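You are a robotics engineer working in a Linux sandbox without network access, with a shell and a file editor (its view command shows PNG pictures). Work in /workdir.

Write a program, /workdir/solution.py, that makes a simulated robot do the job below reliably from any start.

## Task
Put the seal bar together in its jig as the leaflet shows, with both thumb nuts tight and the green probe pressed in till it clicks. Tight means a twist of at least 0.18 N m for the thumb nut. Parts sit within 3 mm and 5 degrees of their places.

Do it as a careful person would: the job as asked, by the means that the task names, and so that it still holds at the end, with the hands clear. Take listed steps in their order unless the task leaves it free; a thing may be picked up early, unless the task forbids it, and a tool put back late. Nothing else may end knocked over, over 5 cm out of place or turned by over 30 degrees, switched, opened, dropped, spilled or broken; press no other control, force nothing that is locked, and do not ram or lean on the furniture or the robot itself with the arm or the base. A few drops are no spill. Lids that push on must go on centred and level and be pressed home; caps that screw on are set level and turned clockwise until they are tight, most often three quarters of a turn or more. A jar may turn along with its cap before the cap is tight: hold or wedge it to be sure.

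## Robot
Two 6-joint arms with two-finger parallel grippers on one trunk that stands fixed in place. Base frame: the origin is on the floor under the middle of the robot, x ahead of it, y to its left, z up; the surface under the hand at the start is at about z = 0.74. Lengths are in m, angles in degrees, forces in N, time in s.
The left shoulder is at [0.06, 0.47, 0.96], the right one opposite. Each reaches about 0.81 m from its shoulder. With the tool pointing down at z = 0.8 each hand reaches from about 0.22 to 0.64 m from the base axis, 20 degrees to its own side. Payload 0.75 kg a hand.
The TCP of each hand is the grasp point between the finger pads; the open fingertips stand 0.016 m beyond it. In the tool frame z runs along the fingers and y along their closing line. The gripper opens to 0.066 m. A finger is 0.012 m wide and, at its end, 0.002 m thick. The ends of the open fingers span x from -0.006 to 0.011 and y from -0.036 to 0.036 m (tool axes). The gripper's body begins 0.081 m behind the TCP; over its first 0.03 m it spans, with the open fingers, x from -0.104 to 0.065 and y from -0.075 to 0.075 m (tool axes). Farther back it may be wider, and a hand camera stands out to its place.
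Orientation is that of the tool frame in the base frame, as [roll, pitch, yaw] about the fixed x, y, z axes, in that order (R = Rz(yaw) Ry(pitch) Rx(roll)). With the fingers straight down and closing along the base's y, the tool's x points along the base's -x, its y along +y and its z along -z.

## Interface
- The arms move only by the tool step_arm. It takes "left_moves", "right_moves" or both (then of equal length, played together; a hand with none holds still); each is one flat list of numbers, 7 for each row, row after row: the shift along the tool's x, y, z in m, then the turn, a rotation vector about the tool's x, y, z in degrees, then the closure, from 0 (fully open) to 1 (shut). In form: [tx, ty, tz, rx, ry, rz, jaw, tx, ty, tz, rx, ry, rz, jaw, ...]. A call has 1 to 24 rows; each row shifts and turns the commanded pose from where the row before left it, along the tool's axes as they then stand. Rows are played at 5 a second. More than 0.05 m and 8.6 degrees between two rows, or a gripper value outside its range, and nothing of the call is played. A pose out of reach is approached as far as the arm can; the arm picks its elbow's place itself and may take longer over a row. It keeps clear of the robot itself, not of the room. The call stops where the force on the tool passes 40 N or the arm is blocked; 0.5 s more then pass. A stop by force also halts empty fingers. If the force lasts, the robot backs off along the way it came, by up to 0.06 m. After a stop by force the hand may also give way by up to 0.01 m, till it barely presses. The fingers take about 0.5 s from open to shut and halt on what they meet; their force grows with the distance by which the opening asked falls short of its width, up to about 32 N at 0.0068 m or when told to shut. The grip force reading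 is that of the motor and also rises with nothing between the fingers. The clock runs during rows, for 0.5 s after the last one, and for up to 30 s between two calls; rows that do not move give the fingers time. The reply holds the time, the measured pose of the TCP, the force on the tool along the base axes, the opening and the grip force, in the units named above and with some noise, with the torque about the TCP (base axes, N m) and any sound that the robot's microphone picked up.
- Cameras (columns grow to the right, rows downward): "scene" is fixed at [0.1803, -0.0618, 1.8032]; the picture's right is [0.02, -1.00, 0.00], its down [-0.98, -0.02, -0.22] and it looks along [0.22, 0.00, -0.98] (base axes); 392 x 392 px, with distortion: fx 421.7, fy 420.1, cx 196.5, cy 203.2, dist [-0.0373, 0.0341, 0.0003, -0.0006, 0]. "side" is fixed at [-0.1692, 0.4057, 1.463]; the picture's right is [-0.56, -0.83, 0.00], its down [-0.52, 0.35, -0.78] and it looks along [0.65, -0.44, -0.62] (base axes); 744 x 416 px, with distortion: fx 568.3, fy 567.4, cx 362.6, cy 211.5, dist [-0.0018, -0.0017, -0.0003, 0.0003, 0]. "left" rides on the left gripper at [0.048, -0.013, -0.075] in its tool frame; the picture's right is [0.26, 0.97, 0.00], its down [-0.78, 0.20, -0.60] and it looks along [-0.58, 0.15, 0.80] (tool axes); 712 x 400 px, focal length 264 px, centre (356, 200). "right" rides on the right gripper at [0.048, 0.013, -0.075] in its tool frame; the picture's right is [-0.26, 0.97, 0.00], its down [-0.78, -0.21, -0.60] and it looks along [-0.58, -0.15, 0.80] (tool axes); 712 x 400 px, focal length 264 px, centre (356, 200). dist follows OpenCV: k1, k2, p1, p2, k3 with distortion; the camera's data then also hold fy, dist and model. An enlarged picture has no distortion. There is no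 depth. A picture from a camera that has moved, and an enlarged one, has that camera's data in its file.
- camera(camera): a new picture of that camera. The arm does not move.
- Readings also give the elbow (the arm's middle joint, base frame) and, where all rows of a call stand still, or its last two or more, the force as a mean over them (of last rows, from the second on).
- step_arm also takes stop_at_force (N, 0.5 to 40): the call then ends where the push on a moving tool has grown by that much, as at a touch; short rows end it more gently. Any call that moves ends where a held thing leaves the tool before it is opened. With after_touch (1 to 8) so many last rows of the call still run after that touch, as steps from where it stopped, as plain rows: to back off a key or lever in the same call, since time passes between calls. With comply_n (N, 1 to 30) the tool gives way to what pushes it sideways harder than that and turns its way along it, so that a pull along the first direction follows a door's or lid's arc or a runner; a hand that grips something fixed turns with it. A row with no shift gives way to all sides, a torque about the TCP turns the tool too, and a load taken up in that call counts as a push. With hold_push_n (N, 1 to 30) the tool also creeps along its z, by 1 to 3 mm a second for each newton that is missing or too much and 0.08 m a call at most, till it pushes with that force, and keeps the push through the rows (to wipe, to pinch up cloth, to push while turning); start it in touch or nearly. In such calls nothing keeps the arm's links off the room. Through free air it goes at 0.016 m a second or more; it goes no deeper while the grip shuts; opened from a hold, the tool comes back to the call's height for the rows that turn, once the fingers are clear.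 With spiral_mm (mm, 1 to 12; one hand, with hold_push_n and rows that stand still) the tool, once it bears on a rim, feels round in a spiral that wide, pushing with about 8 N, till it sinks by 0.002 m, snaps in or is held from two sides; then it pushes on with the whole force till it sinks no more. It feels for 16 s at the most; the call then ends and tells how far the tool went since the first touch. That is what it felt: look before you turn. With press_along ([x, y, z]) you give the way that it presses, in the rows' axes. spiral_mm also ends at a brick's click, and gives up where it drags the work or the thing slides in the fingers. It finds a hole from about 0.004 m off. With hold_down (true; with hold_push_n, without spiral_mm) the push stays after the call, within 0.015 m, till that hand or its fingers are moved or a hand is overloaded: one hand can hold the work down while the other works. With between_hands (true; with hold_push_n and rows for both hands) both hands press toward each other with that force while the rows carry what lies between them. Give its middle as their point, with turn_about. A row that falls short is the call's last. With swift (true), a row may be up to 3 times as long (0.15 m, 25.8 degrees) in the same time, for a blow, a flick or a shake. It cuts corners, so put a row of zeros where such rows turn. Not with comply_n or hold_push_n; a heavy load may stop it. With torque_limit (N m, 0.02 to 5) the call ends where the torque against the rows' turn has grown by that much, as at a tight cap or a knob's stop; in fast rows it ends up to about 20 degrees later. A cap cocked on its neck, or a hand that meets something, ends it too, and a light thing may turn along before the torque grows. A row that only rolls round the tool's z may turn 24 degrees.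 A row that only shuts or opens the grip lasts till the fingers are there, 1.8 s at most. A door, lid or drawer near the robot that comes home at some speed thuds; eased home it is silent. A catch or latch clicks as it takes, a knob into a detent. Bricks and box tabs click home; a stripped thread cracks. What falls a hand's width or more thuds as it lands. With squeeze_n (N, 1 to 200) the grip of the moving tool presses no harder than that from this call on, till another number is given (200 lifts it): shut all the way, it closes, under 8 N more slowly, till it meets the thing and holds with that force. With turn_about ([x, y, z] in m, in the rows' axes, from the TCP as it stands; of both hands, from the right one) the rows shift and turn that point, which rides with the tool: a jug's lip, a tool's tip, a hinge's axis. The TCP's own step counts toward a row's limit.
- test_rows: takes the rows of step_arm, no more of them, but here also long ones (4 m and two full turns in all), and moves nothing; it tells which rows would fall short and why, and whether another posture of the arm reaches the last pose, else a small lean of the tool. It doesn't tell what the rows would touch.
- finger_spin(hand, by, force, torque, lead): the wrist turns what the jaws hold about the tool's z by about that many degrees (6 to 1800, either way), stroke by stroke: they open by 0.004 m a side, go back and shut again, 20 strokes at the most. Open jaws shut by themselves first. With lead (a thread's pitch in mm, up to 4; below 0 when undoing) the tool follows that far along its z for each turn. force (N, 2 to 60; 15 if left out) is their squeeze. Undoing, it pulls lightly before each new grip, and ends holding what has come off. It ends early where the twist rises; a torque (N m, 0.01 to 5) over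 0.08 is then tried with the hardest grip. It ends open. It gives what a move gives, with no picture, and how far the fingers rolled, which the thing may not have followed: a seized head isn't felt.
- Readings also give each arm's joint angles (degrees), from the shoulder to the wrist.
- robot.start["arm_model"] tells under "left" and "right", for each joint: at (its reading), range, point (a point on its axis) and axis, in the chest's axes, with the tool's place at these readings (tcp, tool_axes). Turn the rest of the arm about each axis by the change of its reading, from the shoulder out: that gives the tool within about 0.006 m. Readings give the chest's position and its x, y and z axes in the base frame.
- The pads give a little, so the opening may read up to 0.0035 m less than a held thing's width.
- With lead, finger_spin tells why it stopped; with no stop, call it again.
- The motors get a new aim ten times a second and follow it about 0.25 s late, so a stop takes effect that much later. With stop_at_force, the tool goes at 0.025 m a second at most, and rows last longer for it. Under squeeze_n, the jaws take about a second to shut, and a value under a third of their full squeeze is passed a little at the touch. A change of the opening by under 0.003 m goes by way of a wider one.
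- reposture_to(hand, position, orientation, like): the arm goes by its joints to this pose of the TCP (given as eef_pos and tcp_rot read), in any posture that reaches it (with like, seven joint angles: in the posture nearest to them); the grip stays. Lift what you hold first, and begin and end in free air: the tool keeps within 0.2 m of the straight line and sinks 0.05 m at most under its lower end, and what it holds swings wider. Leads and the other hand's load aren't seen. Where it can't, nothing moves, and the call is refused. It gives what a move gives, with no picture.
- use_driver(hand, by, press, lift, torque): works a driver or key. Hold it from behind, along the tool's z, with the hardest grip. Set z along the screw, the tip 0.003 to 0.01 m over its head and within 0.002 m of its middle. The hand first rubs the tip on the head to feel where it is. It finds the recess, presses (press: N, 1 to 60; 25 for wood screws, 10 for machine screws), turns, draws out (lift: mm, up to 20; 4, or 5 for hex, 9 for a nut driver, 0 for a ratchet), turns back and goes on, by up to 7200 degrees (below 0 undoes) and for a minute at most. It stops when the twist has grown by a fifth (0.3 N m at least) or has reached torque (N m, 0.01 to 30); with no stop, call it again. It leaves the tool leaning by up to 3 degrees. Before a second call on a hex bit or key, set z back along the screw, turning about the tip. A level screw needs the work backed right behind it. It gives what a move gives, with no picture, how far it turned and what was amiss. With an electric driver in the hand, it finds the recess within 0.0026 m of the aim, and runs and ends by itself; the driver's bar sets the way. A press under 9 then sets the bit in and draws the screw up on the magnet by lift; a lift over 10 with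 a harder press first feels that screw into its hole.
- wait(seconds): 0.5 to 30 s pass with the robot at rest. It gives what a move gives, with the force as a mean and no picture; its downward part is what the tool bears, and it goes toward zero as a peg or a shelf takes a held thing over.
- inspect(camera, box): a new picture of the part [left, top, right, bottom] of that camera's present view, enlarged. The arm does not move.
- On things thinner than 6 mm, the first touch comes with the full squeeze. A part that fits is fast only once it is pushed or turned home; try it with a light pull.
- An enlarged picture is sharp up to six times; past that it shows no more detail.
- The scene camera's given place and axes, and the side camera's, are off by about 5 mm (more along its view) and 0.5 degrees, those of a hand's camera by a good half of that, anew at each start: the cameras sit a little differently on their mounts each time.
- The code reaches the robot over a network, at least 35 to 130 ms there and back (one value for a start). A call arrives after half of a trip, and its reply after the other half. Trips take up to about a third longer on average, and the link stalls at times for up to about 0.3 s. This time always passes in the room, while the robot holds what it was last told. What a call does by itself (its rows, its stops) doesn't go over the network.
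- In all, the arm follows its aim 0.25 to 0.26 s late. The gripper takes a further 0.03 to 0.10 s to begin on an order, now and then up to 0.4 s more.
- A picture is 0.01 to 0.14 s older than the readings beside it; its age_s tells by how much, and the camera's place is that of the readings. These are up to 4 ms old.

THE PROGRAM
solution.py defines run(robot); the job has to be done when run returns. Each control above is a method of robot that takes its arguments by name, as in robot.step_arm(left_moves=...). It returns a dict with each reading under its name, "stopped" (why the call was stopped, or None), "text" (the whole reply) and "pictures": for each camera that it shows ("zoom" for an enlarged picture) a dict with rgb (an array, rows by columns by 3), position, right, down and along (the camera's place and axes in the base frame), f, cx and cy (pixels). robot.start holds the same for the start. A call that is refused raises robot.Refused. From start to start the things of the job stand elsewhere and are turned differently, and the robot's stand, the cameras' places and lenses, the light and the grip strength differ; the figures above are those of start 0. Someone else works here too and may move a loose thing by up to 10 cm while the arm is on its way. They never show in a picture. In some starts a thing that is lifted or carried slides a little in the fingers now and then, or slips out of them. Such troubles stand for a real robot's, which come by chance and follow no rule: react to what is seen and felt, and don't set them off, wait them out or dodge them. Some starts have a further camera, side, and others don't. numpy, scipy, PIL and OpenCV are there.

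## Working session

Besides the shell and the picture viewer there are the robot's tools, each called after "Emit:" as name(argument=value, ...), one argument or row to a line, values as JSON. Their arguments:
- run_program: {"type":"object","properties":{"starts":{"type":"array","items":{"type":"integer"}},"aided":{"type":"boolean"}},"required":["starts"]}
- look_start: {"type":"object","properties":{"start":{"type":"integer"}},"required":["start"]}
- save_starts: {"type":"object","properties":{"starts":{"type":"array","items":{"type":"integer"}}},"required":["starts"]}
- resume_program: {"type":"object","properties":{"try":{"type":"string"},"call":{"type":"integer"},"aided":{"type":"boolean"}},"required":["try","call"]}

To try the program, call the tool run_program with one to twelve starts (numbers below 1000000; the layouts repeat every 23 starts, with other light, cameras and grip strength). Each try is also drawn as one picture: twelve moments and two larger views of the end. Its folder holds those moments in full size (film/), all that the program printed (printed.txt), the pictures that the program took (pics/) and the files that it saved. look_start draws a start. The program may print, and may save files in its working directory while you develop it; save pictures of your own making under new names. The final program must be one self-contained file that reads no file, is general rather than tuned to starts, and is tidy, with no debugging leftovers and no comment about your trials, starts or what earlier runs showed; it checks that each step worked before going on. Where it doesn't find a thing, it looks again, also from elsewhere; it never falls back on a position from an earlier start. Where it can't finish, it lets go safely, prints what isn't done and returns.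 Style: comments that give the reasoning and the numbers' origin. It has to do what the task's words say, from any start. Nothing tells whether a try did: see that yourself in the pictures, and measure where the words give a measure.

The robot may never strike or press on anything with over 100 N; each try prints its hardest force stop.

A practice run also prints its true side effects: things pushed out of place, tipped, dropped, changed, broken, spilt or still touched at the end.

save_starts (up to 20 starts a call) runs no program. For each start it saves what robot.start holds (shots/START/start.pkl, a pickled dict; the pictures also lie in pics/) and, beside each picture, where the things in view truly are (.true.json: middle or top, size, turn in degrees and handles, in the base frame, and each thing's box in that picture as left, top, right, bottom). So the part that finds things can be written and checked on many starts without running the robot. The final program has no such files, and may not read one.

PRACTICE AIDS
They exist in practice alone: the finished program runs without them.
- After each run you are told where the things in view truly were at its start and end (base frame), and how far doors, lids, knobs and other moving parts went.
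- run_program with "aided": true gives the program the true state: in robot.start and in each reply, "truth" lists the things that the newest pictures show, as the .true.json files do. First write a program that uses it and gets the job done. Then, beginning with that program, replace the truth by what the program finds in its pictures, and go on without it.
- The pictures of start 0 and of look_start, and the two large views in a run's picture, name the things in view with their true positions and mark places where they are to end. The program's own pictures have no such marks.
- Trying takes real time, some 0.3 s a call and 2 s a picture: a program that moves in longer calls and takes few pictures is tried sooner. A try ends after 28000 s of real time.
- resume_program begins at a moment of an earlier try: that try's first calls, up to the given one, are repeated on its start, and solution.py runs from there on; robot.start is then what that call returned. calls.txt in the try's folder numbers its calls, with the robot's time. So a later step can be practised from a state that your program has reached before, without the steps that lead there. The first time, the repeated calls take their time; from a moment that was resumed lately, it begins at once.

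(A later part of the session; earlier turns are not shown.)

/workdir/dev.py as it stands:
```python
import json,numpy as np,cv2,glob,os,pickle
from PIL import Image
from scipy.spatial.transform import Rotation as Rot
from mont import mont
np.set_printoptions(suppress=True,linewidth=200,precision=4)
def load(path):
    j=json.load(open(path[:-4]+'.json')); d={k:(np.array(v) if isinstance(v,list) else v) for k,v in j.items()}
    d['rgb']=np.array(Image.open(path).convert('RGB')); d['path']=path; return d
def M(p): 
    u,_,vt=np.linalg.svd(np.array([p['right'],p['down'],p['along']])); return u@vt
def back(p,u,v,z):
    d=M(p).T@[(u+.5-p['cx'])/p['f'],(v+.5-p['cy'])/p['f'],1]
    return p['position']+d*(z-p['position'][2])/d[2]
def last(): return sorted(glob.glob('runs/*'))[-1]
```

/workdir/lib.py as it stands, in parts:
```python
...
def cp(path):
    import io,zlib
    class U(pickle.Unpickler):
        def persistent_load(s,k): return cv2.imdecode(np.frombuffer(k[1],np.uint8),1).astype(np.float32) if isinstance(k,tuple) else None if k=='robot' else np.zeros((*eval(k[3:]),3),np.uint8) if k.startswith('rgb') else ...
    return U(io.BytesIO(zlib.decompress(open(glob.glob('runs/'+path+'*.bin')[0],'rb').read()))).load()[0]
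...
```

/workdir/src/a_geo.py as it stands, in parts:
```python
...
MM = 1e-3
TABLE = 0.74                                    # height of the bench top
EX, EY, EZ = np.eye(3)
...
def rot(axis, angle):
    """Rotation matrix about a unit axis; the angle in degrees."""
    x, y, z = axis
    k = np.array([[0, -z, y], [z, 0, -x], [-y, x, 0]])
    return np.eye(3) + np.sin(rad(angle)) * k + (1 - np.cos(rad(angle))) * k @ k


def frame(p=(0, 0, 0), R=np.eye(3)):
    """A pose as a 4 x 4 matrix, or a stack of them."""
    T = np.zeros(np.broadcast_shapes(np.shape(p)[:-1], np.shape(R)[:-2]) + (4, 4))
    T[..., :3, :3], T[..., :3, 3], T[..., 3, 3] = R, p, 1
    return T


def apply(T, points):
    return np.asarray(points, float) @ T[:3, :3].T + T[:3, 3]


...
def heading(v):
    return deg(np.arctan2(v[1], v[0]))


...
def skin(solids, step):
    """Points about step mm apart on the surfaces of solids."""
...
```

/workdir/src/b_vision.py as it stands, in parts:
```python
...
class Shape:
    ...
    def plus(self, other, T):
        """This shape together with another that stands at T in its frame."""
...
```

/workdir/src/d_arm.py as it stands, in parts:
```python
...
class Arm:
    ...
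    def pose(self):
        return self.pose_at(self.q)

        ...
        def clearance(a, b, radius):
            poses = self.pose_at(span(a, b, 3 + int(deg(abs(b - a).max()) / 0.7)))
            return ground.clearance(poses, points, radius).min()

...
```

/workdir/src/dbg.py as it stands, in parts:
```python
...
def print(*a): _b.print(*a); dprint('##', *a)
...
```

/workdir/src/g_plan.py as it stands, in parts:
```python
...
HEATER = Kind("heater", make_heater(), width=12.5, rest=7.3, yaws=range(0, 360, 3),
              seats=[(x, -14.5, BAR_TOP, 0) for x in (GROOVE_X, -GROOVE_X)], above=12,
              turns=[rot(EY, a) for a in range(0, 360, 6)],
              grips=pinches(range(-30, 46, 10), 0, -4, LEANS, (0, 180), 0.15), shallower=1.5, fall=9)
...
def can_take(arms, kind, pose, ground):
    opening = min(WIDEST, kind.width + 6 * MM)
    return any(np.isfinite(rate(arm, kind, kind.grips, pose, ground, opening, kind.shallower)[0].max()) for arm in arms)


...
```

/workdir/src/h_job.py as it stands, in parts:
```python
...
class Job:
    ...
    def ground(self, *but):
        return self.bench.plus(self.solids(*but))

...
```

```bash
cd /workdir && ls runs/032_start98 runs/032_start98/film; ls runs/032_start98/pics | wc -l; ls runs/032_start98/pics | tail -40; cat lib.py show.py | head -90
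```

```text
runs/032_start98:
calls.txt
film
film.png
pics
printed.txt
solution.py

runs/032_start98/film:
00_0s.png
01_27s.png
02_61s.png
03_90s.png
04_123s.png
05_155s.png
06_183s.png
07_233s.png
08_289s.png
09_362s.png
10_450s.png
11_534s.png
566
436_zoom.json
436_zoom.png
437_zoom.json
437_zoom.png
438_zoom.json
438_zoom.png
439_zoom.json
439_zoom.png
440_zoom.json
440_zoom.png
441_zoom.json
441_zoom.png
442_zoom.json
442_zoom.png
443_zoom.json
443_zoom.png
444_zoom.json
444_zoom.png
445_zoom.json
445_zoom.png
446_zoom.json
446_zoom.png
447_zoom.json
447_zoom.png
448_zoom.json
448_zoom.png
449_zoom.json
449_zoom.png
450_zoom.json
450_zoom.png
451_zoom.json
451_zoom.png
452_zoom.json
452_zoom.png
453_zoom.json
453_zoom.png
457_zoom.json
457_zoom.png
460_zoom.json
460_zoom.png
from dev import *
for f in ('a_geo','b_vision','c_shapes','d_arm','e_bench','f_eyes','g_plan','h_job'):
    if os.path.exists(f'/workdir/src/{f}.py'): exec(open(f'/workdir/src/{f}.py').read())
def campose(p): return frame(p['position'],M(p).T)
def overlay(shot,items,solids=(),im=None,col=(255,0,0)):
    im=shot.rgb.astype(np.uint8).copy() if im is None else im
    for shape,T in items:
        e=shape.outline(apply(inv(T),shot.pose[:3,3])); P=apply(T,e[:,:3]); P=P[shot.sees(P,list(solids)+shape.solids_at(T))]
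        for u in shot.pixels(P)[0]: cv2.circle(im,tuple(np.round(u*16).astype(int)),13,col,-1,cv2.LINE_AA,4)
    return im
def wire(shot,solids,im=None,col=(0,255,0)):
    im=shot.rgb.astype(np.uint8).copy() if im is None else im
    for s in solids:
        uv,z=shot.pixels(s.corners)
        if (z>.005).all(): cv2.polylines(im,[cv2.convexHull(np.clip(uv,-5000,5000).round().astype(np.int32))],True,col,1,cv2.LINE_AA)
    return im
def mount(s):
    R=np.array([[-.2542*s,.9672,0],[-.7766,-.2032*s,-.5963],[-.5764,-.1527*s,.8028]]);u,_,vt=np.linalg.svd(R)
    return frame([.0489-.0035,.0121*s,-.0744],(u@vt).T)
def shape_of(n):
    v=globals()[n]; return getattr(v,'shape',v)
class Run:
    def __init__(s,d):
        d='runs/'+d
        s.d=d; s.log,s.calls=pickle.load(open(d+'/log.pkl','rb')); s.files=sorted(glob.glob(d+'/pics/*_zoom.png'),key=lambda f:int(os.path.basename(f).split('_')[0]))[-len(s.log):]
    def shot(s,i,pose=None):
        l=s.log[i]; x=Shot(load(s.files[i]),l['pose'] if pose is None else pose,l['tint']); x.screens=[Solid(*c) for c in l['screens']]; return x
    def show(s,i,screens=False):
        l=s.log[i]; x=s.shot(i); im=x.rgb.astype(np.uint8).copy()
        for f in l['fits']:
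            x.pose=f['pose']
            if f['name']!='?': im=overlay(x,[(shape_of(f['name']),f['T'])],[Solid(*c) for c in f['solids']],im)
        if screens: im=wire(x,[c.at(x.pose) for c in x.screens],im)
        cv2.putText(im,str(i),(3,14),0,.5,(255,255,0)); return im
def cp(path):
    import io,zlib
    class U(pickle.Unpickler):
        def persistent_load(s,k): return cv2.imdecode(np.frombuffer(k[1],np.uint8),1).astype(np.float32) if isinstance(k,tuple) else None if k=='robot' else np.zeros((*eval(k[3:]),3),np.uint8) if k.startswith('rgb') else globals()[k]
    return U(io.BytesIO(zlib.decompress(open(glob.glob('runs/'+path+'*.bin')[0],'rb').read()))).load()[0]
def dprint(*a): print(*a)
def relief_im(g,c,half=150,scale=3):
    i,j=cells(np.array(c)); h=g.heights[max(0,i-half):i+half,max(0,j-half):j+half]
    im=cv2.applyColorMap(np.clip((h-TABLE)/.06*255,0,255).astype(np.uint8),cv2.COLORMAP_JET)[...,::-1]
    return cv2.resize(np.ascontiguousarray(im[::-1,::-1]),None,fx=scale,fy=scale,interpolation=0)
from lib import *
import sys
r=Run(sys.argv[1]); mont([r.show(int(i),len(sys.argv[2])>1) for i in sys.argv[4:]],'v/a.png',int(sys.argv[2][0]),float(sys.argv[3]))
```

```bash
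cd /workdir && tail -60 runs/032_start98/calls.txt | cut -c1-160 | head -5; grep -n "step_arm" runs/032_start98/calls.txt | tail -22 | cut -c1-120; python3 - <<'E'
import glob,json,os
fs=sorted(glob.glob('runs/032_start98/pics/*_zoom.json'),key=lambda f:int(os.path.basename(f).split('_')[0]))
for f in fs:
    j=json.load(open(f))
    p=j.get('position')
    if p[2]<1.5: print(os.path.basename(f),[round(x,3) for x in p],end=' | ')
E
```

```text
359 474.7 s inspect
360 475.3 s inspect
361 475.4 s inspect
362 475.4 s inspect
363 475.5 s inspect
295:295 403.7 s step_arm
296:296 407.1 s step_arm
297:297 407.8 s step_arm
299:299 413.5 s step_arm
300:300 415.9 s step_arm
325:325 436.6 s step_arm
326:326 438.4 s step_arm
327:327 439.4 s step_arm
329:329 444.9 s step_arm
354:354 465.0 s step_arm
355:355 466.8 s step_arm
356:356 467.6 s step_arm
358:358 473.1 s step_arm
383:383 493.2 s step_arm
384:384 495.9 s step_arm
385:385 496.7 s step_arm
387:387 502.3 s step_arm
388:388 504.6 s step_arm
413:413 524.4 s step_arm
414:414 526.1 s step_arm
415:415 526.9 s step_arm
417:417 532.5 s step_arm
024_zoom.json [0.269, 0.186, 0.98] | 026_zoom.json [0.269, 0.185, 0.98] | 028_zoom.json [0.295, 0.164, 0.937] | 031_zoom.json [0.366, 0.232, 0.878] | 035_zoom.json [0.296, 0.143, 0.893] | 039_zoom.json [0.448, 0.14, 0.942] | 042_zoom.json [0.388, 0.114, 0.95] | 044_zoom.json [0.306, 0.047, 0.936] | 051_zoom.json [0.278, -0.115, 0.981] | 053_zoom.json [0.278, -0.115, 0.981] | 056_zoom.json [0.306, -0.075, 0.939] | 058_zoom.json [0.385, -0.137, 0.878] | 062_zoom.json [0.275, 0.034, 0.911] | 065_zoom.json [0.391, -0.019, 0.953] | 067_zoom.json [0.455, -0.039, 0.948] | 073_zoom.json [0.34, -0.054, 0.913] | 104_zoom.json [0.406, 0.386, 0.894] | 106_zoom.json [0.406, 0.384, 0.862] | 112_zoom.json [0.405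, 0.385, 0.862] | 116_zoom.json [0.43, 0.096, 0.874] | 123_zoom.json [0.427, 0.092, 0.87] | 124_zoom.json [0.223, -0.009, 0.911] | 129_zoom.json [0.425, 0.092, 0.862] | 130_zoom.json [0.223, -0.009, 0.911] | 147_zoom.json [0.425, 0.092, 0.856] | 148_zoom.json [0.223, -0.008, 0.911] | 154_zoom.json [0.427, 0.09, 0.917] | 155_zoom.json [0.223, -0.008, 0.911] | 174_zoom.json [0.457, 0.381, 0.893] | 176_zoom.json [0.46, 0.379, 0.863] | 182_zoom.json [0.459, 0.378, 0.867] | 186_zoom.json [0.396, 0.089, 0.875] | 197_zoom.json [0.395, 0.087, 0.874] | 198_zoom.json [0.208, -0.013, 0.908] | 202_zoom.json [0.395, 0.087, 0.868] | 203_zoom.json [0.208, -0.013, 0.908] | 214_zoom.json [0.395, 0.087, 0.858] | 215_zoom.json [0.208, -0.013, 0.908] | 221_zoom.json [0.395, 0.086, 0.913] | 222_zoom.json [0.208, -0.013, 0.908] | 242_zoom.json [0.244, 0.154, 0.886] | 274_zoom.json [0.035, 0.073, 0.932] | 303_zoom.json [-0.049, 0.079, 0.91] | 335_zoom.json [-0.02, -0.03, 0.938] | 366_zoom.json [0.035, 0.071, 0.935] | 396_zoom.json [0.033, 0.068, 0.938] | 426_zoom.json [-0.035, 0.032, 0.936] | 457_zoom.json [0.033, 0.07, 0.939] | 
```

```bash
cd /workdir && python3 - <<'E'
from PIL import Image
d='runs/032_start98/'
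fs=[d+'pics/242_zoom.png',d+'pics/274_zoom.png',d+'pics/303_zoom.png',d+'film/11_534s.png']
ims=[Image.open(f).convert('RGB') for f in fs]
print([i.size for i in ims])
W=Image.new('RGB',(1424,900))
W.paste(ims[0],(0,0));W.paste(ims[1],(712,0));W.paste(ims[2],(0,400));W.paste(ims[3].resize((500,500)),(712,400))
W.save('v/a.png')
E
```

```text
[(712, 400), (712, 400), (712, 400), (640, 400)]
```

View /workdir/v/a.png

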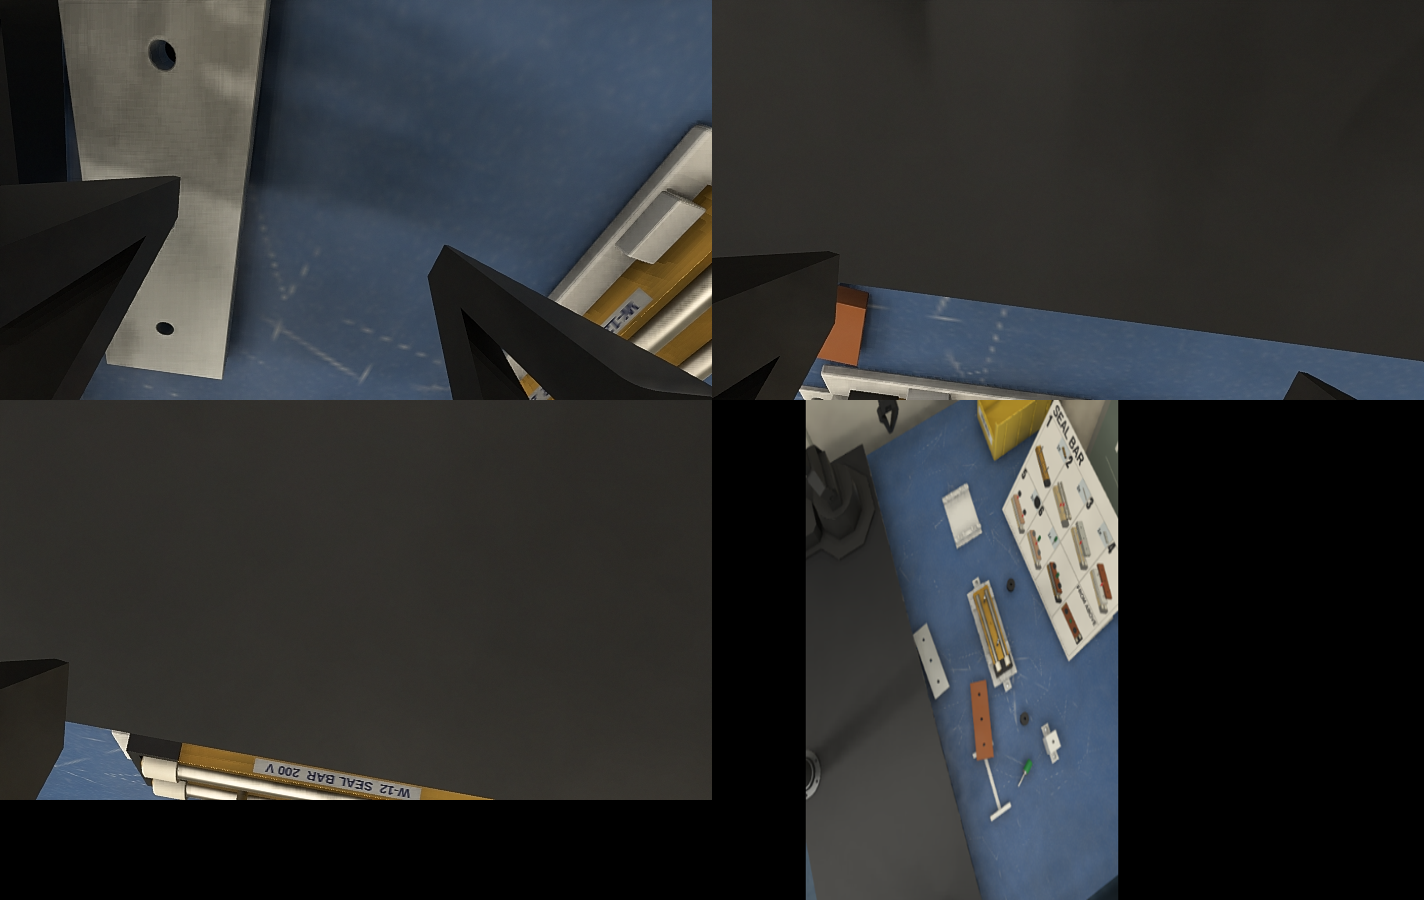

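```bash
cd /workdir && cat q4.py; cat dev.py; cat src/c_shapes.py | sed -n 1,148p; cat src/dbg.py; cat src/r1.py src/r0.py res.sh; ls shots | tr '\n' ' '
```

```text
from lib import *
import time
np.set_printoptions(suppress=True,precision=3,linewidth=200)
for name,kind in (('029_start52/cp_trouble_240',CLAMP),('029_start22/cp_left5',CLAMP),('024_start8/cp_left5',CLAMP),('024_start1/cp_left5',CLAMP),('024_start8/cp_left4',PLATE),('029_start58/cp_left4',PLATE),('029_start22/cp_left7',HEATER),('024_start7/cp_left1',PROBE)):
    j=cp(name); j.mishaps=0; j.standing=getattr(j,'standing',[])
    parts=[p for p in j.loose if p.kind is kind]; seat=j.bar@j.unplaced[0][1]
    t=time.time()
    try:
        m,p=j.plan(parts,seat,True)
        print(name,m.arm.name,round(m.mark),'direct' if m.target is seat else m.target[:3,3],inv(p.pose)@m.pick[:,3],round(time.time()-t,1))
    except Exception as e: print(name,repr(e))
import json,numpy as np,cv2,glob,os,pickle
from PIL import Image
from scipy.spatial.transform import Rotation as Rot
from mont import mont
np.set_printoptions(suppress=True,linewidth=200,precision=4)
def load(path):
    j=json.load(open(path[:-4]+'.json')); d={k:(np.array(v) if isinstance(v,list) else v) for k,v in j.items()}
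    d['rgb']=np.array(Image.open(path).convert('RGB')); d['path']=path; return d
def M(p): 
    u,_,vt=np.linalg.svd(np.array([p['right'],p['down'],p['along']])); return u@vt
def back(p,u,v,z):
    d=M(p).T@[(u+.5-p['cx'])/p['f'],(v+.5-p['cy'])/p['f'],1]
    return p['position']+d*(z-p['position'][2])/d[2]
def last(): return sorted(glob.glob('runs/*'))[-1]

# ---------------------------------------------------------------- the things
# Sizes in mm, measured in enlarged pictures.

BAR_TOP, CLAMP_TOP, PLATE_TOP, STUD_TOP, STUD_Y, GROOVE_X = 28, 44, 54, 67, 52, 16


def make_bar():
    """The bar in its jig.  Origin: on the bench under the middle hole; the black block is at -y."""
    s, top = Shape(), BAR_TOP
    s.block((-27, 27), (-85, 85), (8, top), BRASS)
    s.block((-29, 29), (-113, -85), (8, top), DARK)
    # The grooves interrupt the rim at which the brass meets the block.
    across_groove = (abs(s.edges[:, 1] + 85 * MM) < 1e-6) & (abs(abs(s.edges[:, 0]) - GROOVE_X * MM) < 9.5 * MM)
    s.edges = s.edges[~across_groove]
    s.circle((0, 0, top), EZ, 2.9, BRASS, hole=True)
    for side in (-1, 1):
        x = side * GROOVE_X
        for wall in (-1, 1):
            s.line((x + wall * 6.5, -85, top), (x + wall * 6.5, 77, top), wall * EX, EZ, BRASS, 6)
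            s.line((x + wall * 9.05, -106, top), (x + wall * 9.05, -86, top), wall * EX, EZ, ANY)
        s.line((x - 6, 77.2, top), (x + 6, 77.2, top), EY, EZ, BRASS, 2)
        s.line((x - 8, -106.8, top), (x + 8, -106.8, top), -EY, EZ, ANY, 2)
        s.tube((0, side * STUD_Y, top), (0, side * STUD_Y, PLATE_TOP), 2.95, ANY, (False, False))
        s.tube((0, side * STUD_Y, PLATE_TOP), (0, side * STUD_Y, STUD_TOP - 2), 2.85, ANY, (False, False))
        s.solids += [box((side * 28, side * 38), (y - 11, y + 11), (8, 18)) for y in (-62, 62)]
    s.block((-42, 42), (-128.2, 100.1), (0, 6.7), LIGHT, "z")
    s.solids += [box((-20, 20), (-124, 96), (8, 18)), box((-12, 12), (-152, 124), (0, 5))]
    s.patch(span(-24, 24, 5), span(-82, 82, 20), top, BRASS)
    s.patch(span(-26, 26, 6), span(-110, -88, 4), top, DARK)
    s.patch((-39, 39), span(-124, 96, 20), 8, LIGHT)
    s.patch(span(-38, 38, 8), (-126, 98), 8, LIGHT)
    s.patch((-48, 48), span(-124, 96, 20), 0, BLUE)
    s.patch((-38, -28, -18, 18, 28, 38), (-134, 106), 0, BLUE)
    return s


def make_heater():
    """Along y, about its middle; the ceramic end is at -y."""
    s = Shape()
    s.tube((0, -71, 0), (0, 90, 0), 6.25, ANY, (False, True))
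    s.tube((0, -90, 0), (0, -71.3, 0), 8.5, LIGHT)
    s.patch((-4, 0, 4), span(-64, 86, 12), 3, ANY)
    s.patch((-6, 0, 6), span(-86, -72, 4), 5, LIGHT)
    s.patch((-13, 13), span(-90, -74, 5), 0, BLUE)
    s.patch((-11, 11), span(80, 92, 5), 0, BLUE)
    s.patch(span(-9, 9, 5), (-99, 99), 0, BLUE)
    return s


def make_slab(thickness, colour):
    """The clamp or the plate: along y, about the middle of its underside."""
    s = Shape()
    s.block((-27, 27), (-80, 80), (0.7, thickness), BROWN if colour == BROWN else ANY)
    for y in (-STUD_Y, 0, STUD_Y):
        s.circle((0, y, thickness), EZ, 3.55, colour, hole=True)
        s.circle((0, y, 0), -EZ, 3.55, colour, hole=True)
    s.patch((-23, -10, 10, 23), span(-76, 76, 12), thickness, colour)
    s.patch((-35, 35), span(-76, 76, 12), thickness / 2, BLUE)
    s.patch(span(-22, 22, 8), (-76, 76), thickness, colour)
    s.patch(span(-24, 24, 8), (-88, 88), thickness / 2, BLUE)
    return s


def make_nut():
    """Upright, about the middle of its underside."""
    s = Shape()
    s.tube((0, 0, 6.4), (0, 0, 19), 13.8, ANY)
    s.tube((0, 0, 0), (0, 0, 6.4), 7.4, ANY, (True, False))
    s.circle((0, 0, 19), EZ, 3.45, ANY, hole=True)
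    for x, y, _ in ring(EZ, 12):
        s.patch(11 * x, 11 * y, 19, ANY)
        s.patch(6 * x, 6 * y, 19, ANY)
        s.patch(21 * x, 21 * y, 12, BLUE)
    return s


def make_probe():
    """Along y, about the middle of its handle; the tip is at -y."""
    s = Shape()
    s.tube((0, -13, 0), (0, 11, 0), 9, GREEN, (True, False))
    s.tube((0, 11, 0), (0, 14, 0), 6.5, GREEN, (False, True))
    s.tube((0, -19, 0), (0, -13, 0), 8, ANY, (True, False))
    s.tube((0, -50, 0), (0, -19, 0), 2.5, ANY, (False, False))
    s.tube((0, -52, 0), (0, -50, 0), 1.3, ANY, (True, False))
    s.patch((-6, 0, 6), span(-11, 11, 6), 5, GREEN)
    s.patch((-3, 3), -17, 5, ANY)
    s.patch(0, span(-49, -23, 10), 2, ANY)
    s.patch((-14, 14), span(-14, 14, 4), 0, BLUE)
    s.patch((-7, 7), span(-48, -28, 3), 0, BLUE)
    s.patch((-6, 0, 6), 20, 0, BLUE)
    return s


def make_rack():
    """The heaters' rack, about the middle of its foot."""
    s = Shape()
    s.block((-50.4, 50.4), (-73, 73), (0, 3), LIGHT, "z")
    s.solids += [box((-45, 45), (y - 5.5, y + 5.5), (3, 23)) for y in (-55, 55)]
    s.patch((-46, -10, 0, 10, 46), span(-66, 66, 8), 3, ANY)
    s.patch((-58, 58), span(-66, 66, 10), 0, BLUE)
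    s.patch((-46, -9, 0, 9, 46), (-81, 81), 0, BLUE)
    return s


def make_stand():
    """The probe's stand, a block between two flat ears, about the middle of its foot."""
    s = Shape()
    s.block((-18, 18), (-18, 18), (0.5, 40), ANY)
    s.block((-12, 12), (-40, 40), (0, 3.5), ANY, "z")
    s.circle((0, 0, 40), EZ, 3.3, ANY, hole=True)
    s.solids.append(box((-6, 6), (-36, 36), (3, 6)))
    s.patch(span(-14, 14, 4), span(-14, 14, 4), 40, LIGHT)
    s.patch((-8, 8), (-36, -24, 24, 36), 3.5, ANY)
    s.patch((-8, 8), (-50, 50), 0, BLUE)
    s.patch((-22, 22), (-42, 42), 0, BLUE)
    s.patch((-38, 38), (-10, 0, 10), 20, BLUE)
    return s


def fingertips(gap):
    """The edges of the last 20 mm of the fingers, which the hand's camera sees against the bench."""
    s = Shape()
    for side in (-1, 1):
        y = side * (gap / MM / 2 - 0.43)
        s.line((-4.9, y, 16), (4.9, y, 16), -EZ, -side * EY, DARK, 0.7)
        s.line((-4.9, y, 16), (-11.65, y + side * 1.8, -4), EX, -side * EY, DARK, 1)
        s.line((4.9, y + side * 2.05, 16), (8.85, y + side * 10.9, -4), -side * EY, EX, DARK, 1)
    return s


def fingers(gap):
    """The two fingers as wedges, in the tool's frame."""
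    blade = [(-5, 16, 2), (5, 16, 2), (-12, -4, 8), (-22, -56, 27), (17, -38, 26), (-18, -80, 27), (15, -80, 27)]
    knuckle = [(17, -38, 25), (26, -50, 27), (27, -60, 27), (15, -66, 27), (-19, -66, 27), (-30, -58, 27),
               (-30, -42, 25), (-18, -36, 22)]
    return [Solid([np.array([x, side * (gap / MM / 2 + y), z]) * MM for x, z, thick in part for y in (0, thick)])
            for side in (-1, 1) for part in (blade, knuckle)]


# The rest of the hand: rail, motor, the camera in use and the spare one opposite; and the arm.
GRIPPER = [box((-24, 20), (-76, 76), (-108, -80)), box((-34, 26), (-30, 30), (-215, -100)),
           box((46, 63), (-24, 24), (-96, -78)),
           Solid([np.array([x, y, z]) * MM for y in (-25, 25) for x, z in
                  ((-107, -95), (-116, -118), (-70, -138), (-30, -140), (-30, -115), (-62, -110))])]
LOWER_ARM, UPPER_ARM = box((-40, 40), (-48, 48), (-330, 20)), box((-100, 40), (-55, 55), (-330, 45))
BAR, RACK, STAND = make_bar(), make_rack(), make_stand()
DECK = box((0, 184), (-600, 600), (700, 841))   # the robot's own, in the base frame

# ---- development only
import pickle, time as _time
def show(A, B): return (offset(A, B) * [1e3, 1e3, 1e3, 57.3, 57.3, 57.3]).round(1)
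_LOG = []
import builtins as _b
_OUT = open('dbg.txt', 'w')
def dprint(*a): _b.print(*a, file=_OUT); _OUT.flush()
def print(*a): _b.print(*a); dprint('##', *a)
_shot0 = Eyes.shot
def _shot(self, camera, box=None):
    s = _shot0(self, camera, box); s.index = len(_LOG); s.camera = camera
    _LOG.append(dict(camera=camera, pose=s.pose.copy(), tint=self.tint[camera], screens=[(x.corners, x.planes) for x in s.screens], fits=[],
                     arms={n: (a.pose, a.q, a.gap, a.mount, a.errors) for n, a in self.arms.items()}))
    return s
Eyes.shot = _shot
_locate0 = locate
def _name(shape):
    if len(shape.edges) > len(BAR.edges): return 'BAR'
    for k, v in globals().items():
        if v is shape or getattr(v, 'shape', None) is shape: return k
    return '?'
def locate(shape, T, shots, sigma, pivot=None, solids=()):
    f = _locate0(shape, T, shots, sigma, pivot, solids)
    o = offset(T, f.pose)
    dprint('   fit', _name(shape), [(s.camera, s.index) for s in shots], f.found, round(f.share, 2), 'moved', (o[:3] * 1e3).round(1), deg(o[3:]).round(1),
          'sd', (np.sqrt(np.diag(f.cov)) * [1e3, 1e3, 1e3, 57, 57, 57]).round(1))
    for s in shots: _LOG[s.index]['fits'].append(dict(name=_name(shape), T0=T, T=f.pose, sigma=sigma, pivot=pivot, pose=s.pose.copy(), share=f.share, group=[x.index for x in shots],
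                                                      solids=[(x.corners, x.planes) for x in solids]))
    return f
_CALLS = []; _TRUTH = []
_play0 = Arm.play
def _play(self, aims, **k):
    q0 = self.q; r = _play0(self, aims, **k)
    _CALLS.append(dict(name=self.name, q0=q0, aim=self.aim, q=self.q, edges=np.array([self.lead(self.q,-np.ones(6)),self.lead(self.q,np.ones(6))]), pose=self.pose, n=len(aims), text=self.reply['text'], stopped=r))
    if r: dprint('   STOP', self.name, r)
    odd = [l for l in self.reply['text'].split('\n') if not l.startswith(('left', 'right', 'chest', 'clock', 'stop'))]
    if odd: dprint('   REPLY', self.reply['clock'], odd)
    return r
Arm.play = _play
np.set_printoptions(suppress=True, linewidth=200, precision=4)
import io, zlib, base64
def _shared(): return {k: v for k, v in globals().items() if isinstance(v, (Kind, Shape))}
class _Counted:
    def __init__(s, robot, n=0): s._r, s.n, s.start = robot, n, robot.start; s.Refused = robot.Refused
    def __getattr__(s, k):
        f = getattr(s._r, k)
        def g(**a):
            s.n += 1; r = f(**a)
            if k == 'inspect' and r.get('truth'): _TRUTH.append((s.n, len(_LOG), r['truth']))
            return r
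        return g
def checkpoint(job, label, extra=None):
    ids = {id(v): k for k, v in _shared().items()}; robot = job.eyes.robot; ids[id(robot)] = 'robot'
    class P(pickle.Pickler):
        def persistent_id(s, o):
            if id(o) in ids: return ids[id(o)]
            if isinstance(o, type) and globals().get(o.__name__) is o and o.__name__ in ('Job', 'Arm', 'Eyes', 'Relief', 'Part', 'Shape', 'Solid', 'Move', 'Load'): return o.__name__
            if isinstance(o, np.ndarray) and o.dtype == np.uint8 and o.ndim == 3: return 'rgb%d,%d' % o.shape[:2]
            if isinstance(o, np.ndarray) and o.dtype == np.float32 and o.ndim == 3: return ('jpg', cv2.imencode('.jpg', o.astype(np.uint8), [1, 97])[1].tobytes())
    job.bench.grown = {}
    f = io.BytesIO(); P(f).dump((job, extra, robot.n)); open('cp_%s_%d.bin' % (label, robot.n), 'wb').write(zlib.compress(f.getvalue()))
    dprint('CHECKPOINT', label, robot.n, 'clock', max(a.reply['clock'] for a in job.arms))
def restore(robot):
    class U(pickle.Unpickler):
        def persistent_load(s, k): return cv2.imdecode(np.frombuffer(k[1], np.uint8), 1).astype(np.float32) if isinstance(k, tuple) else robot if k == 'robot' else np.zeros((*eval(k[3:]), 3), np.uint8) if k.startswith('rgb') else globals()[k]
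    job, extra, robot.n = U(io.BytesIO(zlib.decompress(base64.b64decode(STATE)))).load()
    job.unplaced = [(k, next(s for s in k.seats if np.allclose(s, seat))) for k, seat in job.unplaced]
    return job, extra
_run0 = run
def run(robot):
    robot = _Counted(robot)
    try: _run0(robot)
    except Exception:
        import traceback; print(traceback.format_exc()[-400:])
    finally: import resource; dprint('RSS MB', resource.getrusage(0).ru_maxrss // 1024, 'cpu', _time.process_time()); pickle.dump((_LOG, _CALLS), open('log.pkl', 'wb')); pickle.dump(_TRUTH, open('truth.pkl', 'wb'))

def run(robot):
    # go on from a "trouble" checkpoint, and stop once the part in work is fitted
    job, x = restore(robot)
    kept = [(job.in_work, job.hints, job.earlier)]
    def step():
        if kept:
            job.in_work, job.hints, job.earlier = kept.pop()
            raise Trouble('resumed')
        job.fit_next()
    job.attempt('fitting', step)
    job.withdraw()

def run(robot):
    job, x = restore(robot)
    job.begin = job.make_room = lambda: None
    job.work()
#!/bin/bash
# res.sh CHECKPOINT.bin experiment : build a solution.py that resumes from a checkpoint
cd /workdir; echo "STATE='$(base64 -w0 $1)'" > src/state.py; ./build.sh state $2 dbg
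0 1 10 11 12 13 14 15 16 17 18 19 2 3 4 5 6 7 8 9 
```

```bash
cd /workdir && sed -n 1,132p src/a_geo.py; grep -n "class View" -A62 src/b_vision.py
```

```text
"""Put the seal bar together: two heaters, the clamp, the plate, two thumb nuts and the probe.

The arms are soft and their readings are millimetres off, while the holes have 1 mm of play.
So everything is measured in pictures, by fitting the things' edges, and always against the
bar: the scene camera finds the parts, a hand's camera measures the part that it is to pinch,
and the other hand watches as it goes on.  Each part is checked on its seat before the next is
fetched.  When a step fails, the hands are taken away, the bench is surveyed and it is tried anew.

Lengths are in m unless a comment or a factor MM says otherwise; angles in calls are in degrees.
"""
from copy import copy
from functools import cached_property
from itertools import product

import numpy as np
import cv2
from scipy.spatial import ConvexHull
from scipy.spatial.transform import Rotation

MM = 1e-3
TABLE = 0.74                                    # height of the bench top
EX, EY, EZ = np.eye(3)
rad, deg, norm, inv, span = np.radians, np.degrees, np.linalg.norm, np.linalg.inv, np.linspace


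# ---------------------------------------------------------------- geometry

def unit(v):
    v = np.asarray(v, float)
    return v / norm(v, axis=-1, keepdims=True)


def rot(axis, angle):
    """Rotation matrix about a unit axis; the angle in degrees."""
    x, y, z = axis
    k = np.array([[0, -z, y], [z, 0, -x], [-y, x, 0]])
    return np.eye(3) + np.sin(rad(angle)) * k + (1 - np.cos(rad(angle))) * k @ k


def frame(p=(0, 0, 0), R=np.eye(3)):
    """A pose as a 4 x 4 matrix, or a stack of them."""
    T = np.zeros(np.broadcast_shapes(np.shape(p)[:-1], np.shape(R)[:-2]) + (4, 4))
    T[..., :3, :3], T[..., :3, 3], T[..., 3, 3] = R, p, 1
    return T


def apply(T, points):
    return np.asarray(points, float) @ T[:3, :3].T + T[:3, 3]


def shifted(T, d):
    return frame(T[..., :3, 3] + d, T[..., :3, :3])


def twist(x, pivot):
    """The motion that turns by the rotation vector x[3:] about pivot, then shifts by x[:3]."""
    R = Rotation.from_rotvec(x[3:]).as_matrix()
    return frame(pivot - R @ pivot + x[:3], R)


def offset(A, B):
    """Shift and rotation vector, in base axes, that lead from pose A to pose B."""
    return np.r_[B[:3, 3] - A[:3, 3], Rotation.from_matrix(B[:3, :3] @ A[:3, :3].T).as_rotvec()]


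def between(A, B, t):
    return twist(offset(A, B) * t, A[:3, 3]) @ A


def turned_over(height):
    """What turns a thing so many mm high upside down in its place."""
    return frame(height * MM * EZ, rot(EX, 180))


def heading(v):
    return deg(np.arctan2(v[1], v[0]))


def wrap(angle, period=360):
    return (angle + period / 2) % period - period / 2


class Solid:
    """A convex body, given by its corners and kept as half-spaces."""

    def __init__(self, corners, planes=None):
        self.corners = np.asarray(corners, float)
        if planes is None:
            planes = np.unique(ConvexHull(self.corners).equations.round(7), axis=0)
        self.planes = planes

    def at(self, T):
        return Solid(apply(T, self.corners), self.planes @ inv(T))

    def distance(self, points):
        """Distance of points from the body, negative inside; too small beside an edge."""
        return (points @ self.planes[:, :3].T + self.planes[:, 3]).max(-1)

    def hides(self, eye, points, margin=-0.2 * MM):
        """Which points the body, grown by margin, hides from the eye."""
        start = self.planes[:, :3] @ eye + self.planes[:, 3] - margin
        rate = (points - eye) @ self.planes[:, :3].T
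        t = -start / np.where(abs(rate) < 1e-12, 1e-12, rate)
        enter = np.where(rate < 0, t, 0).max(1)
        leave = np.where(rate >= 0, t, 1).min(1)
        return np.maximum(enter, 0) < np.minimum(leave, 1)


def box(x, y, z):
    """A box between the given limits, in mm."""
    return Solid(np.array([[a, b, c] for a in x for b in y for c in z]) * MM)


def skin(solids, step):
    """Points about step mm apart on the surfaces of solids."""
    points = []
    for solid in solids:
        for a, b, c in solid.corners[ConvexHull(solid.corners).simplices]:
            n = int(max(norm(b - a), norm(c - a), norm(c - b)) / (0.7 * step * MM)) + 1
            i, j = np.triu_indices(n + 1)
            points.append(a + np.outer(n - j, b - a) / n + np.outer(i, c - a) / n)
    points = np.vstack([s.corners for s in solids] + points)
    _, first = np.unique(np.rint(points / (0.7 * step * MM)), axis=0, return_index=True)
    return np.vstack([s.corners for s in solids] + [points[first]])


def ring(axis, n):
    """n unit vectors round an axis."""
    u = unit(np.cross(axis, EX if abs(axis[0]) < 0.9 else EY))
    a = (np.arange(n) + 0.5) * 2 * np.pi / n
    return np.outer(np.cos(a), u) + np.outer(np.sin(a), np.cross(axis, u))

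122:class View:
123-    """The geometry of a picture without distortion.  Screens are the solids of the robot
124-    that may be in the way."""
125-
126-    def __init__(self, picture, pose, screens):
127-        self.f = picture["f"]
128-        self.centre = np.array([picture["cx"], picture["cy"]]) - 0.5
129-        self.size = np.array(picture["rgb"].shape[1::-1])
130-        self.pose = pose
131-        self.screens = [solid.at(inv(pose)) for solid in screens]
132-
133-    def pixels(self, points):
134-        """Where points show, and how far ahead of the camera they are."""
135-        c = apply(inv(self.pose), points)
136-        return self.centre + self.f * c[..., :2] / np.maximum(c[..., 2:], 1e-3), c[..., 2]
137-
138-    def covers(self, uv, border=4):
139-        return ((uv > border) & (uv < self.size - 1 - border)).all(-1)
140-
141-    def sees(self, points, solids):
142-        uv, depth = self.pixels(points)
143-        seen = self.covers(uv) & (depth > 0.02)
144-        for solid in solids:
145-            seen[seen] = ~solid.hides(self.pose[:3, 3], points[seen])
146-        local = apply(inv(self.pose), points)
147-        for solid in self.screens:
148-            seen[seen] = ~solid.hides(np.zeros(3), local[seen], 0.7 * MM)
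149-        return seen
150-
151-    def motion(self, points, centre):
152-        """Where points show, and how those pixels move with a twist about the centre."""
153-        uv, depth = self.pixels(points)
154-        pull = np.dstack([np.tile(np.eye(2), (len(uv), 1, 1)), (self.centre - uv) / self.f])
155-        pull = (self.f / depth)[:, None, None] * pull @ self.pose[:3, :3].T
156-        return uv, np.dstack([pull, np.cross((points - centre)[:, None], pull)])
157-
158-    def outline(self, shape, T, solids):
159-        """The shape's edge points in view, their normals in the picture and the colours inside."""
160-        e = shape.outline(apply(inv(T), self.pose[:3, 3]))
161-        e = e[self.sees(apply(T, e[:, :3]), solids + shape.solids_at(T))]
162-        points = apply(T, e[:, :3])
163-        uv, _ = self.pixels(points)
164-        tangent, inward = (self.pixels(apply(T, e[:, :3] + 1e-4 * e[:, k:k + 3]))[0] - uv for k in (3, 6))
165-        normal = unit(tangent[:, ::-1] * [1, -1] + 1e-12)
166-        return points, normal * np.where((normal * inward).sum(1) < 0, -1, 1)[:, None], e[:, 9].astype(int)
167-
168-    def information(self, shape, T, solids):
169-        """What the visible edges would tell of a shape's pose if each were measured to 1 mm."""
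170-        points, normal, _ = self.outline(shape, T, solids)
171-        J = (normal[..., None] * self.motion(points, T[:3, 3])[1]).sum(1) * self.pixels(points)[1][:, None] / self.f
172-        return J.T @ J / MM ** 2
173-
174-
175-class Shot(View):
176-    """A view with its picture."""
177-
178-    def __init__(self, picture, pose, tint, screens=()):
179-        super().__init__(picture, pose, screens)
180-        self.rgb = picture["rgb"].astype(np.float32)
181-        # Against the bench's blue, grey things are 0.5 redder, brass and the plate 1.3;
182-        # brass is 0.25 greener than the plate, and the probe 0.5.
183-        light, red, green = np.moveaxis(tints(self.rgb) - tint, 2, 0)
184-        self.colours = np.where(light > -0.1, LIGHT, DARK).astype(np.uint8)
```

```bash
cd /workdir && ls runs/0{25,29,31}_*/cp_left7* | wc -l; cat > q5.py <<'E'
# how often does a part that someone has moved lie where no hand can take it?
from lib import *
import time,sys
rng=np.random.default_rng(int(sys.argv[1])); seen=set(); out=[]
names=sorted(glob.glob('runs/031_*/cp_left7*'))+sorted(glob.glob('runs/029_*/cp_left7*'))+sorted(glob.glob('runs/025_*/cp_left7*'))
todo=[]
for f in names:
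    lay=int(f.split('start')[1].split('/')[0])%23
    if lay not in seen: seen.add(lay); todo.append((lay,f))
for lay,f in todo[int(sys.argv[1])::2]:
    j=cp(f[5:-4]); j.standing=[]
    for kind,seat in j.unplaced:
        for part in [p for p in j.loose if p.kind is kind and kind is not HEATER]:
            g=j.ground(part); bad=0; n=0
            for _ in range(60):
                a=rng.uniform(0,360); d=rng.uniform(.04,.1)*rot(EZ,a)@EX
                T=frame(part.pose[:3,3]*[1,1,0]+d+TABLE*EZ,rot(EZ,heading(part.pose[:3,1])-90))@kind.rest
                if T[0,3]<.2 or g.clearance(T,kind.skin,1)<-2*MM and (apply(T,kind.skin)[:,0].min()>.186 or j.bench.plus([]).clearance(T,kind.skin[apply(T,kind.skin)[:,0]>.187],1)<-2*MM): continue
                n+=1
                if not can_take(j.arms,kind,T,g): bad+=1; out.append((lay,f,kind.name,j.loose.index(part),T,len(j.unplaced)-[k for k,_ in j.unplaced].index(kind),j.bar[:3,3]))
                if n==8: break
            print(lay,kind.name,n,bad,flush=True)
        j.stack=j.stack.plus(kind.shape,seat)
pickle.dump(out,open('v/q5_%s.pkl'%sys.argv[1],'wb'))
E
(OMP_NUM_THREADS=1 timeout 560 python3 q5.py 0 > v/q5_0.txt 2>&1 &  OMP_NUM_THREADS=1 timeout 560 python3 q5.py 1 > v/q5_1.txt 2>&1; wait); cat v/q5_?.txt | awk '{n[$2]+=$3;b[$2]+=$4} END{for(k in n)print k,n[k],b[k]}'; tail -3 v/q5_0.txt
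```

```text
28
nut 704 33
plate 176 11
probe 176 8
clamp 176 6
17 nut 8 0
17 nut 8 0
17 probe 8 0
```

```bash
cd /workdir && python3 - <<'E'
from lib import *
o=pickle.load(open('v/q5_0.pkl','rb'))+pickle.load(open('v/q5_1.pkl','rb'))
for lay,f,k,i,T,left,bar in sorted(o,key=lambda x:(x[2],x[4][0,3])):
    print(k,lay,T[:2,3].round(3),'rel',((T[:3,3]-bar)[:2]*1e3).round(),'yaw',round(heading(T[:3,1])))
E
grep -h -B3 -A8 "no longer where" runs/0{25,29,31}_*/dbg.txt | grep -c SURVEY
```

```text
clamp 6 [0.205 0.107] rel [-216.   54.] yaw 93
clamp 6 [0.213 0.066] rel [-208.   12.] yaw 93
clamp 3 [0.215 0.036] rel [-254.   74.] yaw -102
clamp 3 [0.219 0.126] rel [-249.  164.] yaw -102
clamp 6 [0.221 0.019] rel [-200.  -34.] yaw 93
clamp 6 [0.232 0.066] rel [-189.   12.] yaw 93
nut 21 [ 0.583 -0.068] rel [ 56. -32.] yaw 90
nut 9 [ 0.587 -0.08 ] rel [ 61. -35.] yaw 90
nut 9 [ 0.589 -0.069] rel [ 64. -24.] yaw 90
nut 9 [ 0.591 -0.084] rel [ 65. -40.] yaw 90
nut 9 [ 0.595 -0.077] rel [ 69. -33.] yaw 90
nut 9 [ 0.596 -0.036] rel [71.  9.] yaw 90
nut 9 [ 0.633 -0.075] rel [108. -31.] yaw 90
nut 8 [ 0.634 -0.096] rel [ 59. -98.] yaw 90
nut 15 [ 0.658 -0.05 ] rel [  92. -167.] yaw 90
nut 15 [ 0.659 -0.133] rel [  93. -251.] yaw 90
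nut 10 [ 0.662 -0.062] rel [ 142. -126.] yaw 90
nut 15 [ 0.668 -0.037] rel [ 102. -155.] yaw 90
nut 15 [ 0.676 -0.02 ] rel [ 110. -137.] yaw 90
nut 10 [ 0.681 -0.051] rel [ 160. -114.] yaw 90
nut 8 [ 0.697 -0.062] rel [123. -64.] yaw 90
nut 8 [ 0.71  -0.207] rel [ 135. -209.] yaw 90
nut 8 [ 0.72  -0.055] rel [145. -57.] yaw 90
nut 8 [ 0.727 -0.163] rel [ 152. -166.] yaw 90
nut 8 [ 0.728 -0.119] rel [ 153. -121.] yaw 90
nut 8 [ 0.731 -0.15 ] rel [ 156. -152.] yaw 90
nut 15 [ 0.732 -0.144] rel [ 166. -261.] yaw 90
nut 8 [ 0.734 -0.164] rel [ 159. -166.] yaw 90
nut 8 [ 0.736 -0.051] rel [161. -53.] yaw 90
nut 8 [ 0.745 -0.156] rel [ 170. -158.] yaw 90
nut 8 [ 0.746 -0.253] rel [ 171. -256.] yaw 90
nut 8 [ 0.756 -0.271] rel [ 181. -273.] yaw 90
nut 4 [ 0.759 -0.289] rel [ 233. -251.] yaw 90
nut 4 [ 0.77 -0.32] rel [ 244. -282.] yaw 90
nut 4 [ 0.772 -0.277] rel [ 245. -239.] yaw 90
nut 4 [ 0.776 -0.332] rel [ 250. -295.] yaw 90
nut 4 [ 0.791 -0.294] rel [ 264. -256.] yaw 90
nut 8 [ 0.795 -0.248] rel [ 220. -250.] yaw 90
nut 4 [ 0.818 -0.282] rel [ 291. -245.] yaw 90
plate 13 [ 0.219 -0.148] rel [-305. -168.] yaw 93
plate 6 [ 0.232 -0.083] rel [-188. -136.] yaw -106
plate 13 [ 0.243 -0.148] rel [-281. -169.] yaw 93
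plate 13 [ 0.245 -0.085] rel [-279. -105.] yaw 93
plate 20 [ 0.565 -0.1  ] rel [ 87. -74.] yaw -93
plate 20 [ 0.573 -0.148] rel [  95. -122.] yaw -93
plate 20 [ 0.582 -0.127] rel [ 104. -101.] yaw -93
plate 20 [ 0.586 -0.114] rel [108. -88.] yaw -93
plate 20 [ 0.595 -0.113] rel [117. -87.] yaw -93
plate 20 [ 0.595 -0.128] rel [ 117. -101.] yaw -93
plate 20 [ 0.598 -0.109] rel [120. -83.] yaw -93
probe 9 [ 0.568 -0.216] rel [  43. -172.] yaw 157
probe 18 [0.599 0.038] rel [ 65. -24.] yaw 175
probe 18 [0.618 0.016] rel [ 84. -45.] yaw 175
probe 18 [0.623 0.021] rel [ 89. -41.] yaw 175
probe 18 [0.641 0.026] rel [107. -35.] yaw 175
probe 18 [0.645 0.067] rel [111.   5.] yaw 175
probe 10 [ 0.754 -0.208] rel [ 233. -271.] yaw -122
probe 10 [ 0.757 -0.186] rel [ 236. -250.] yaw -122
5
```

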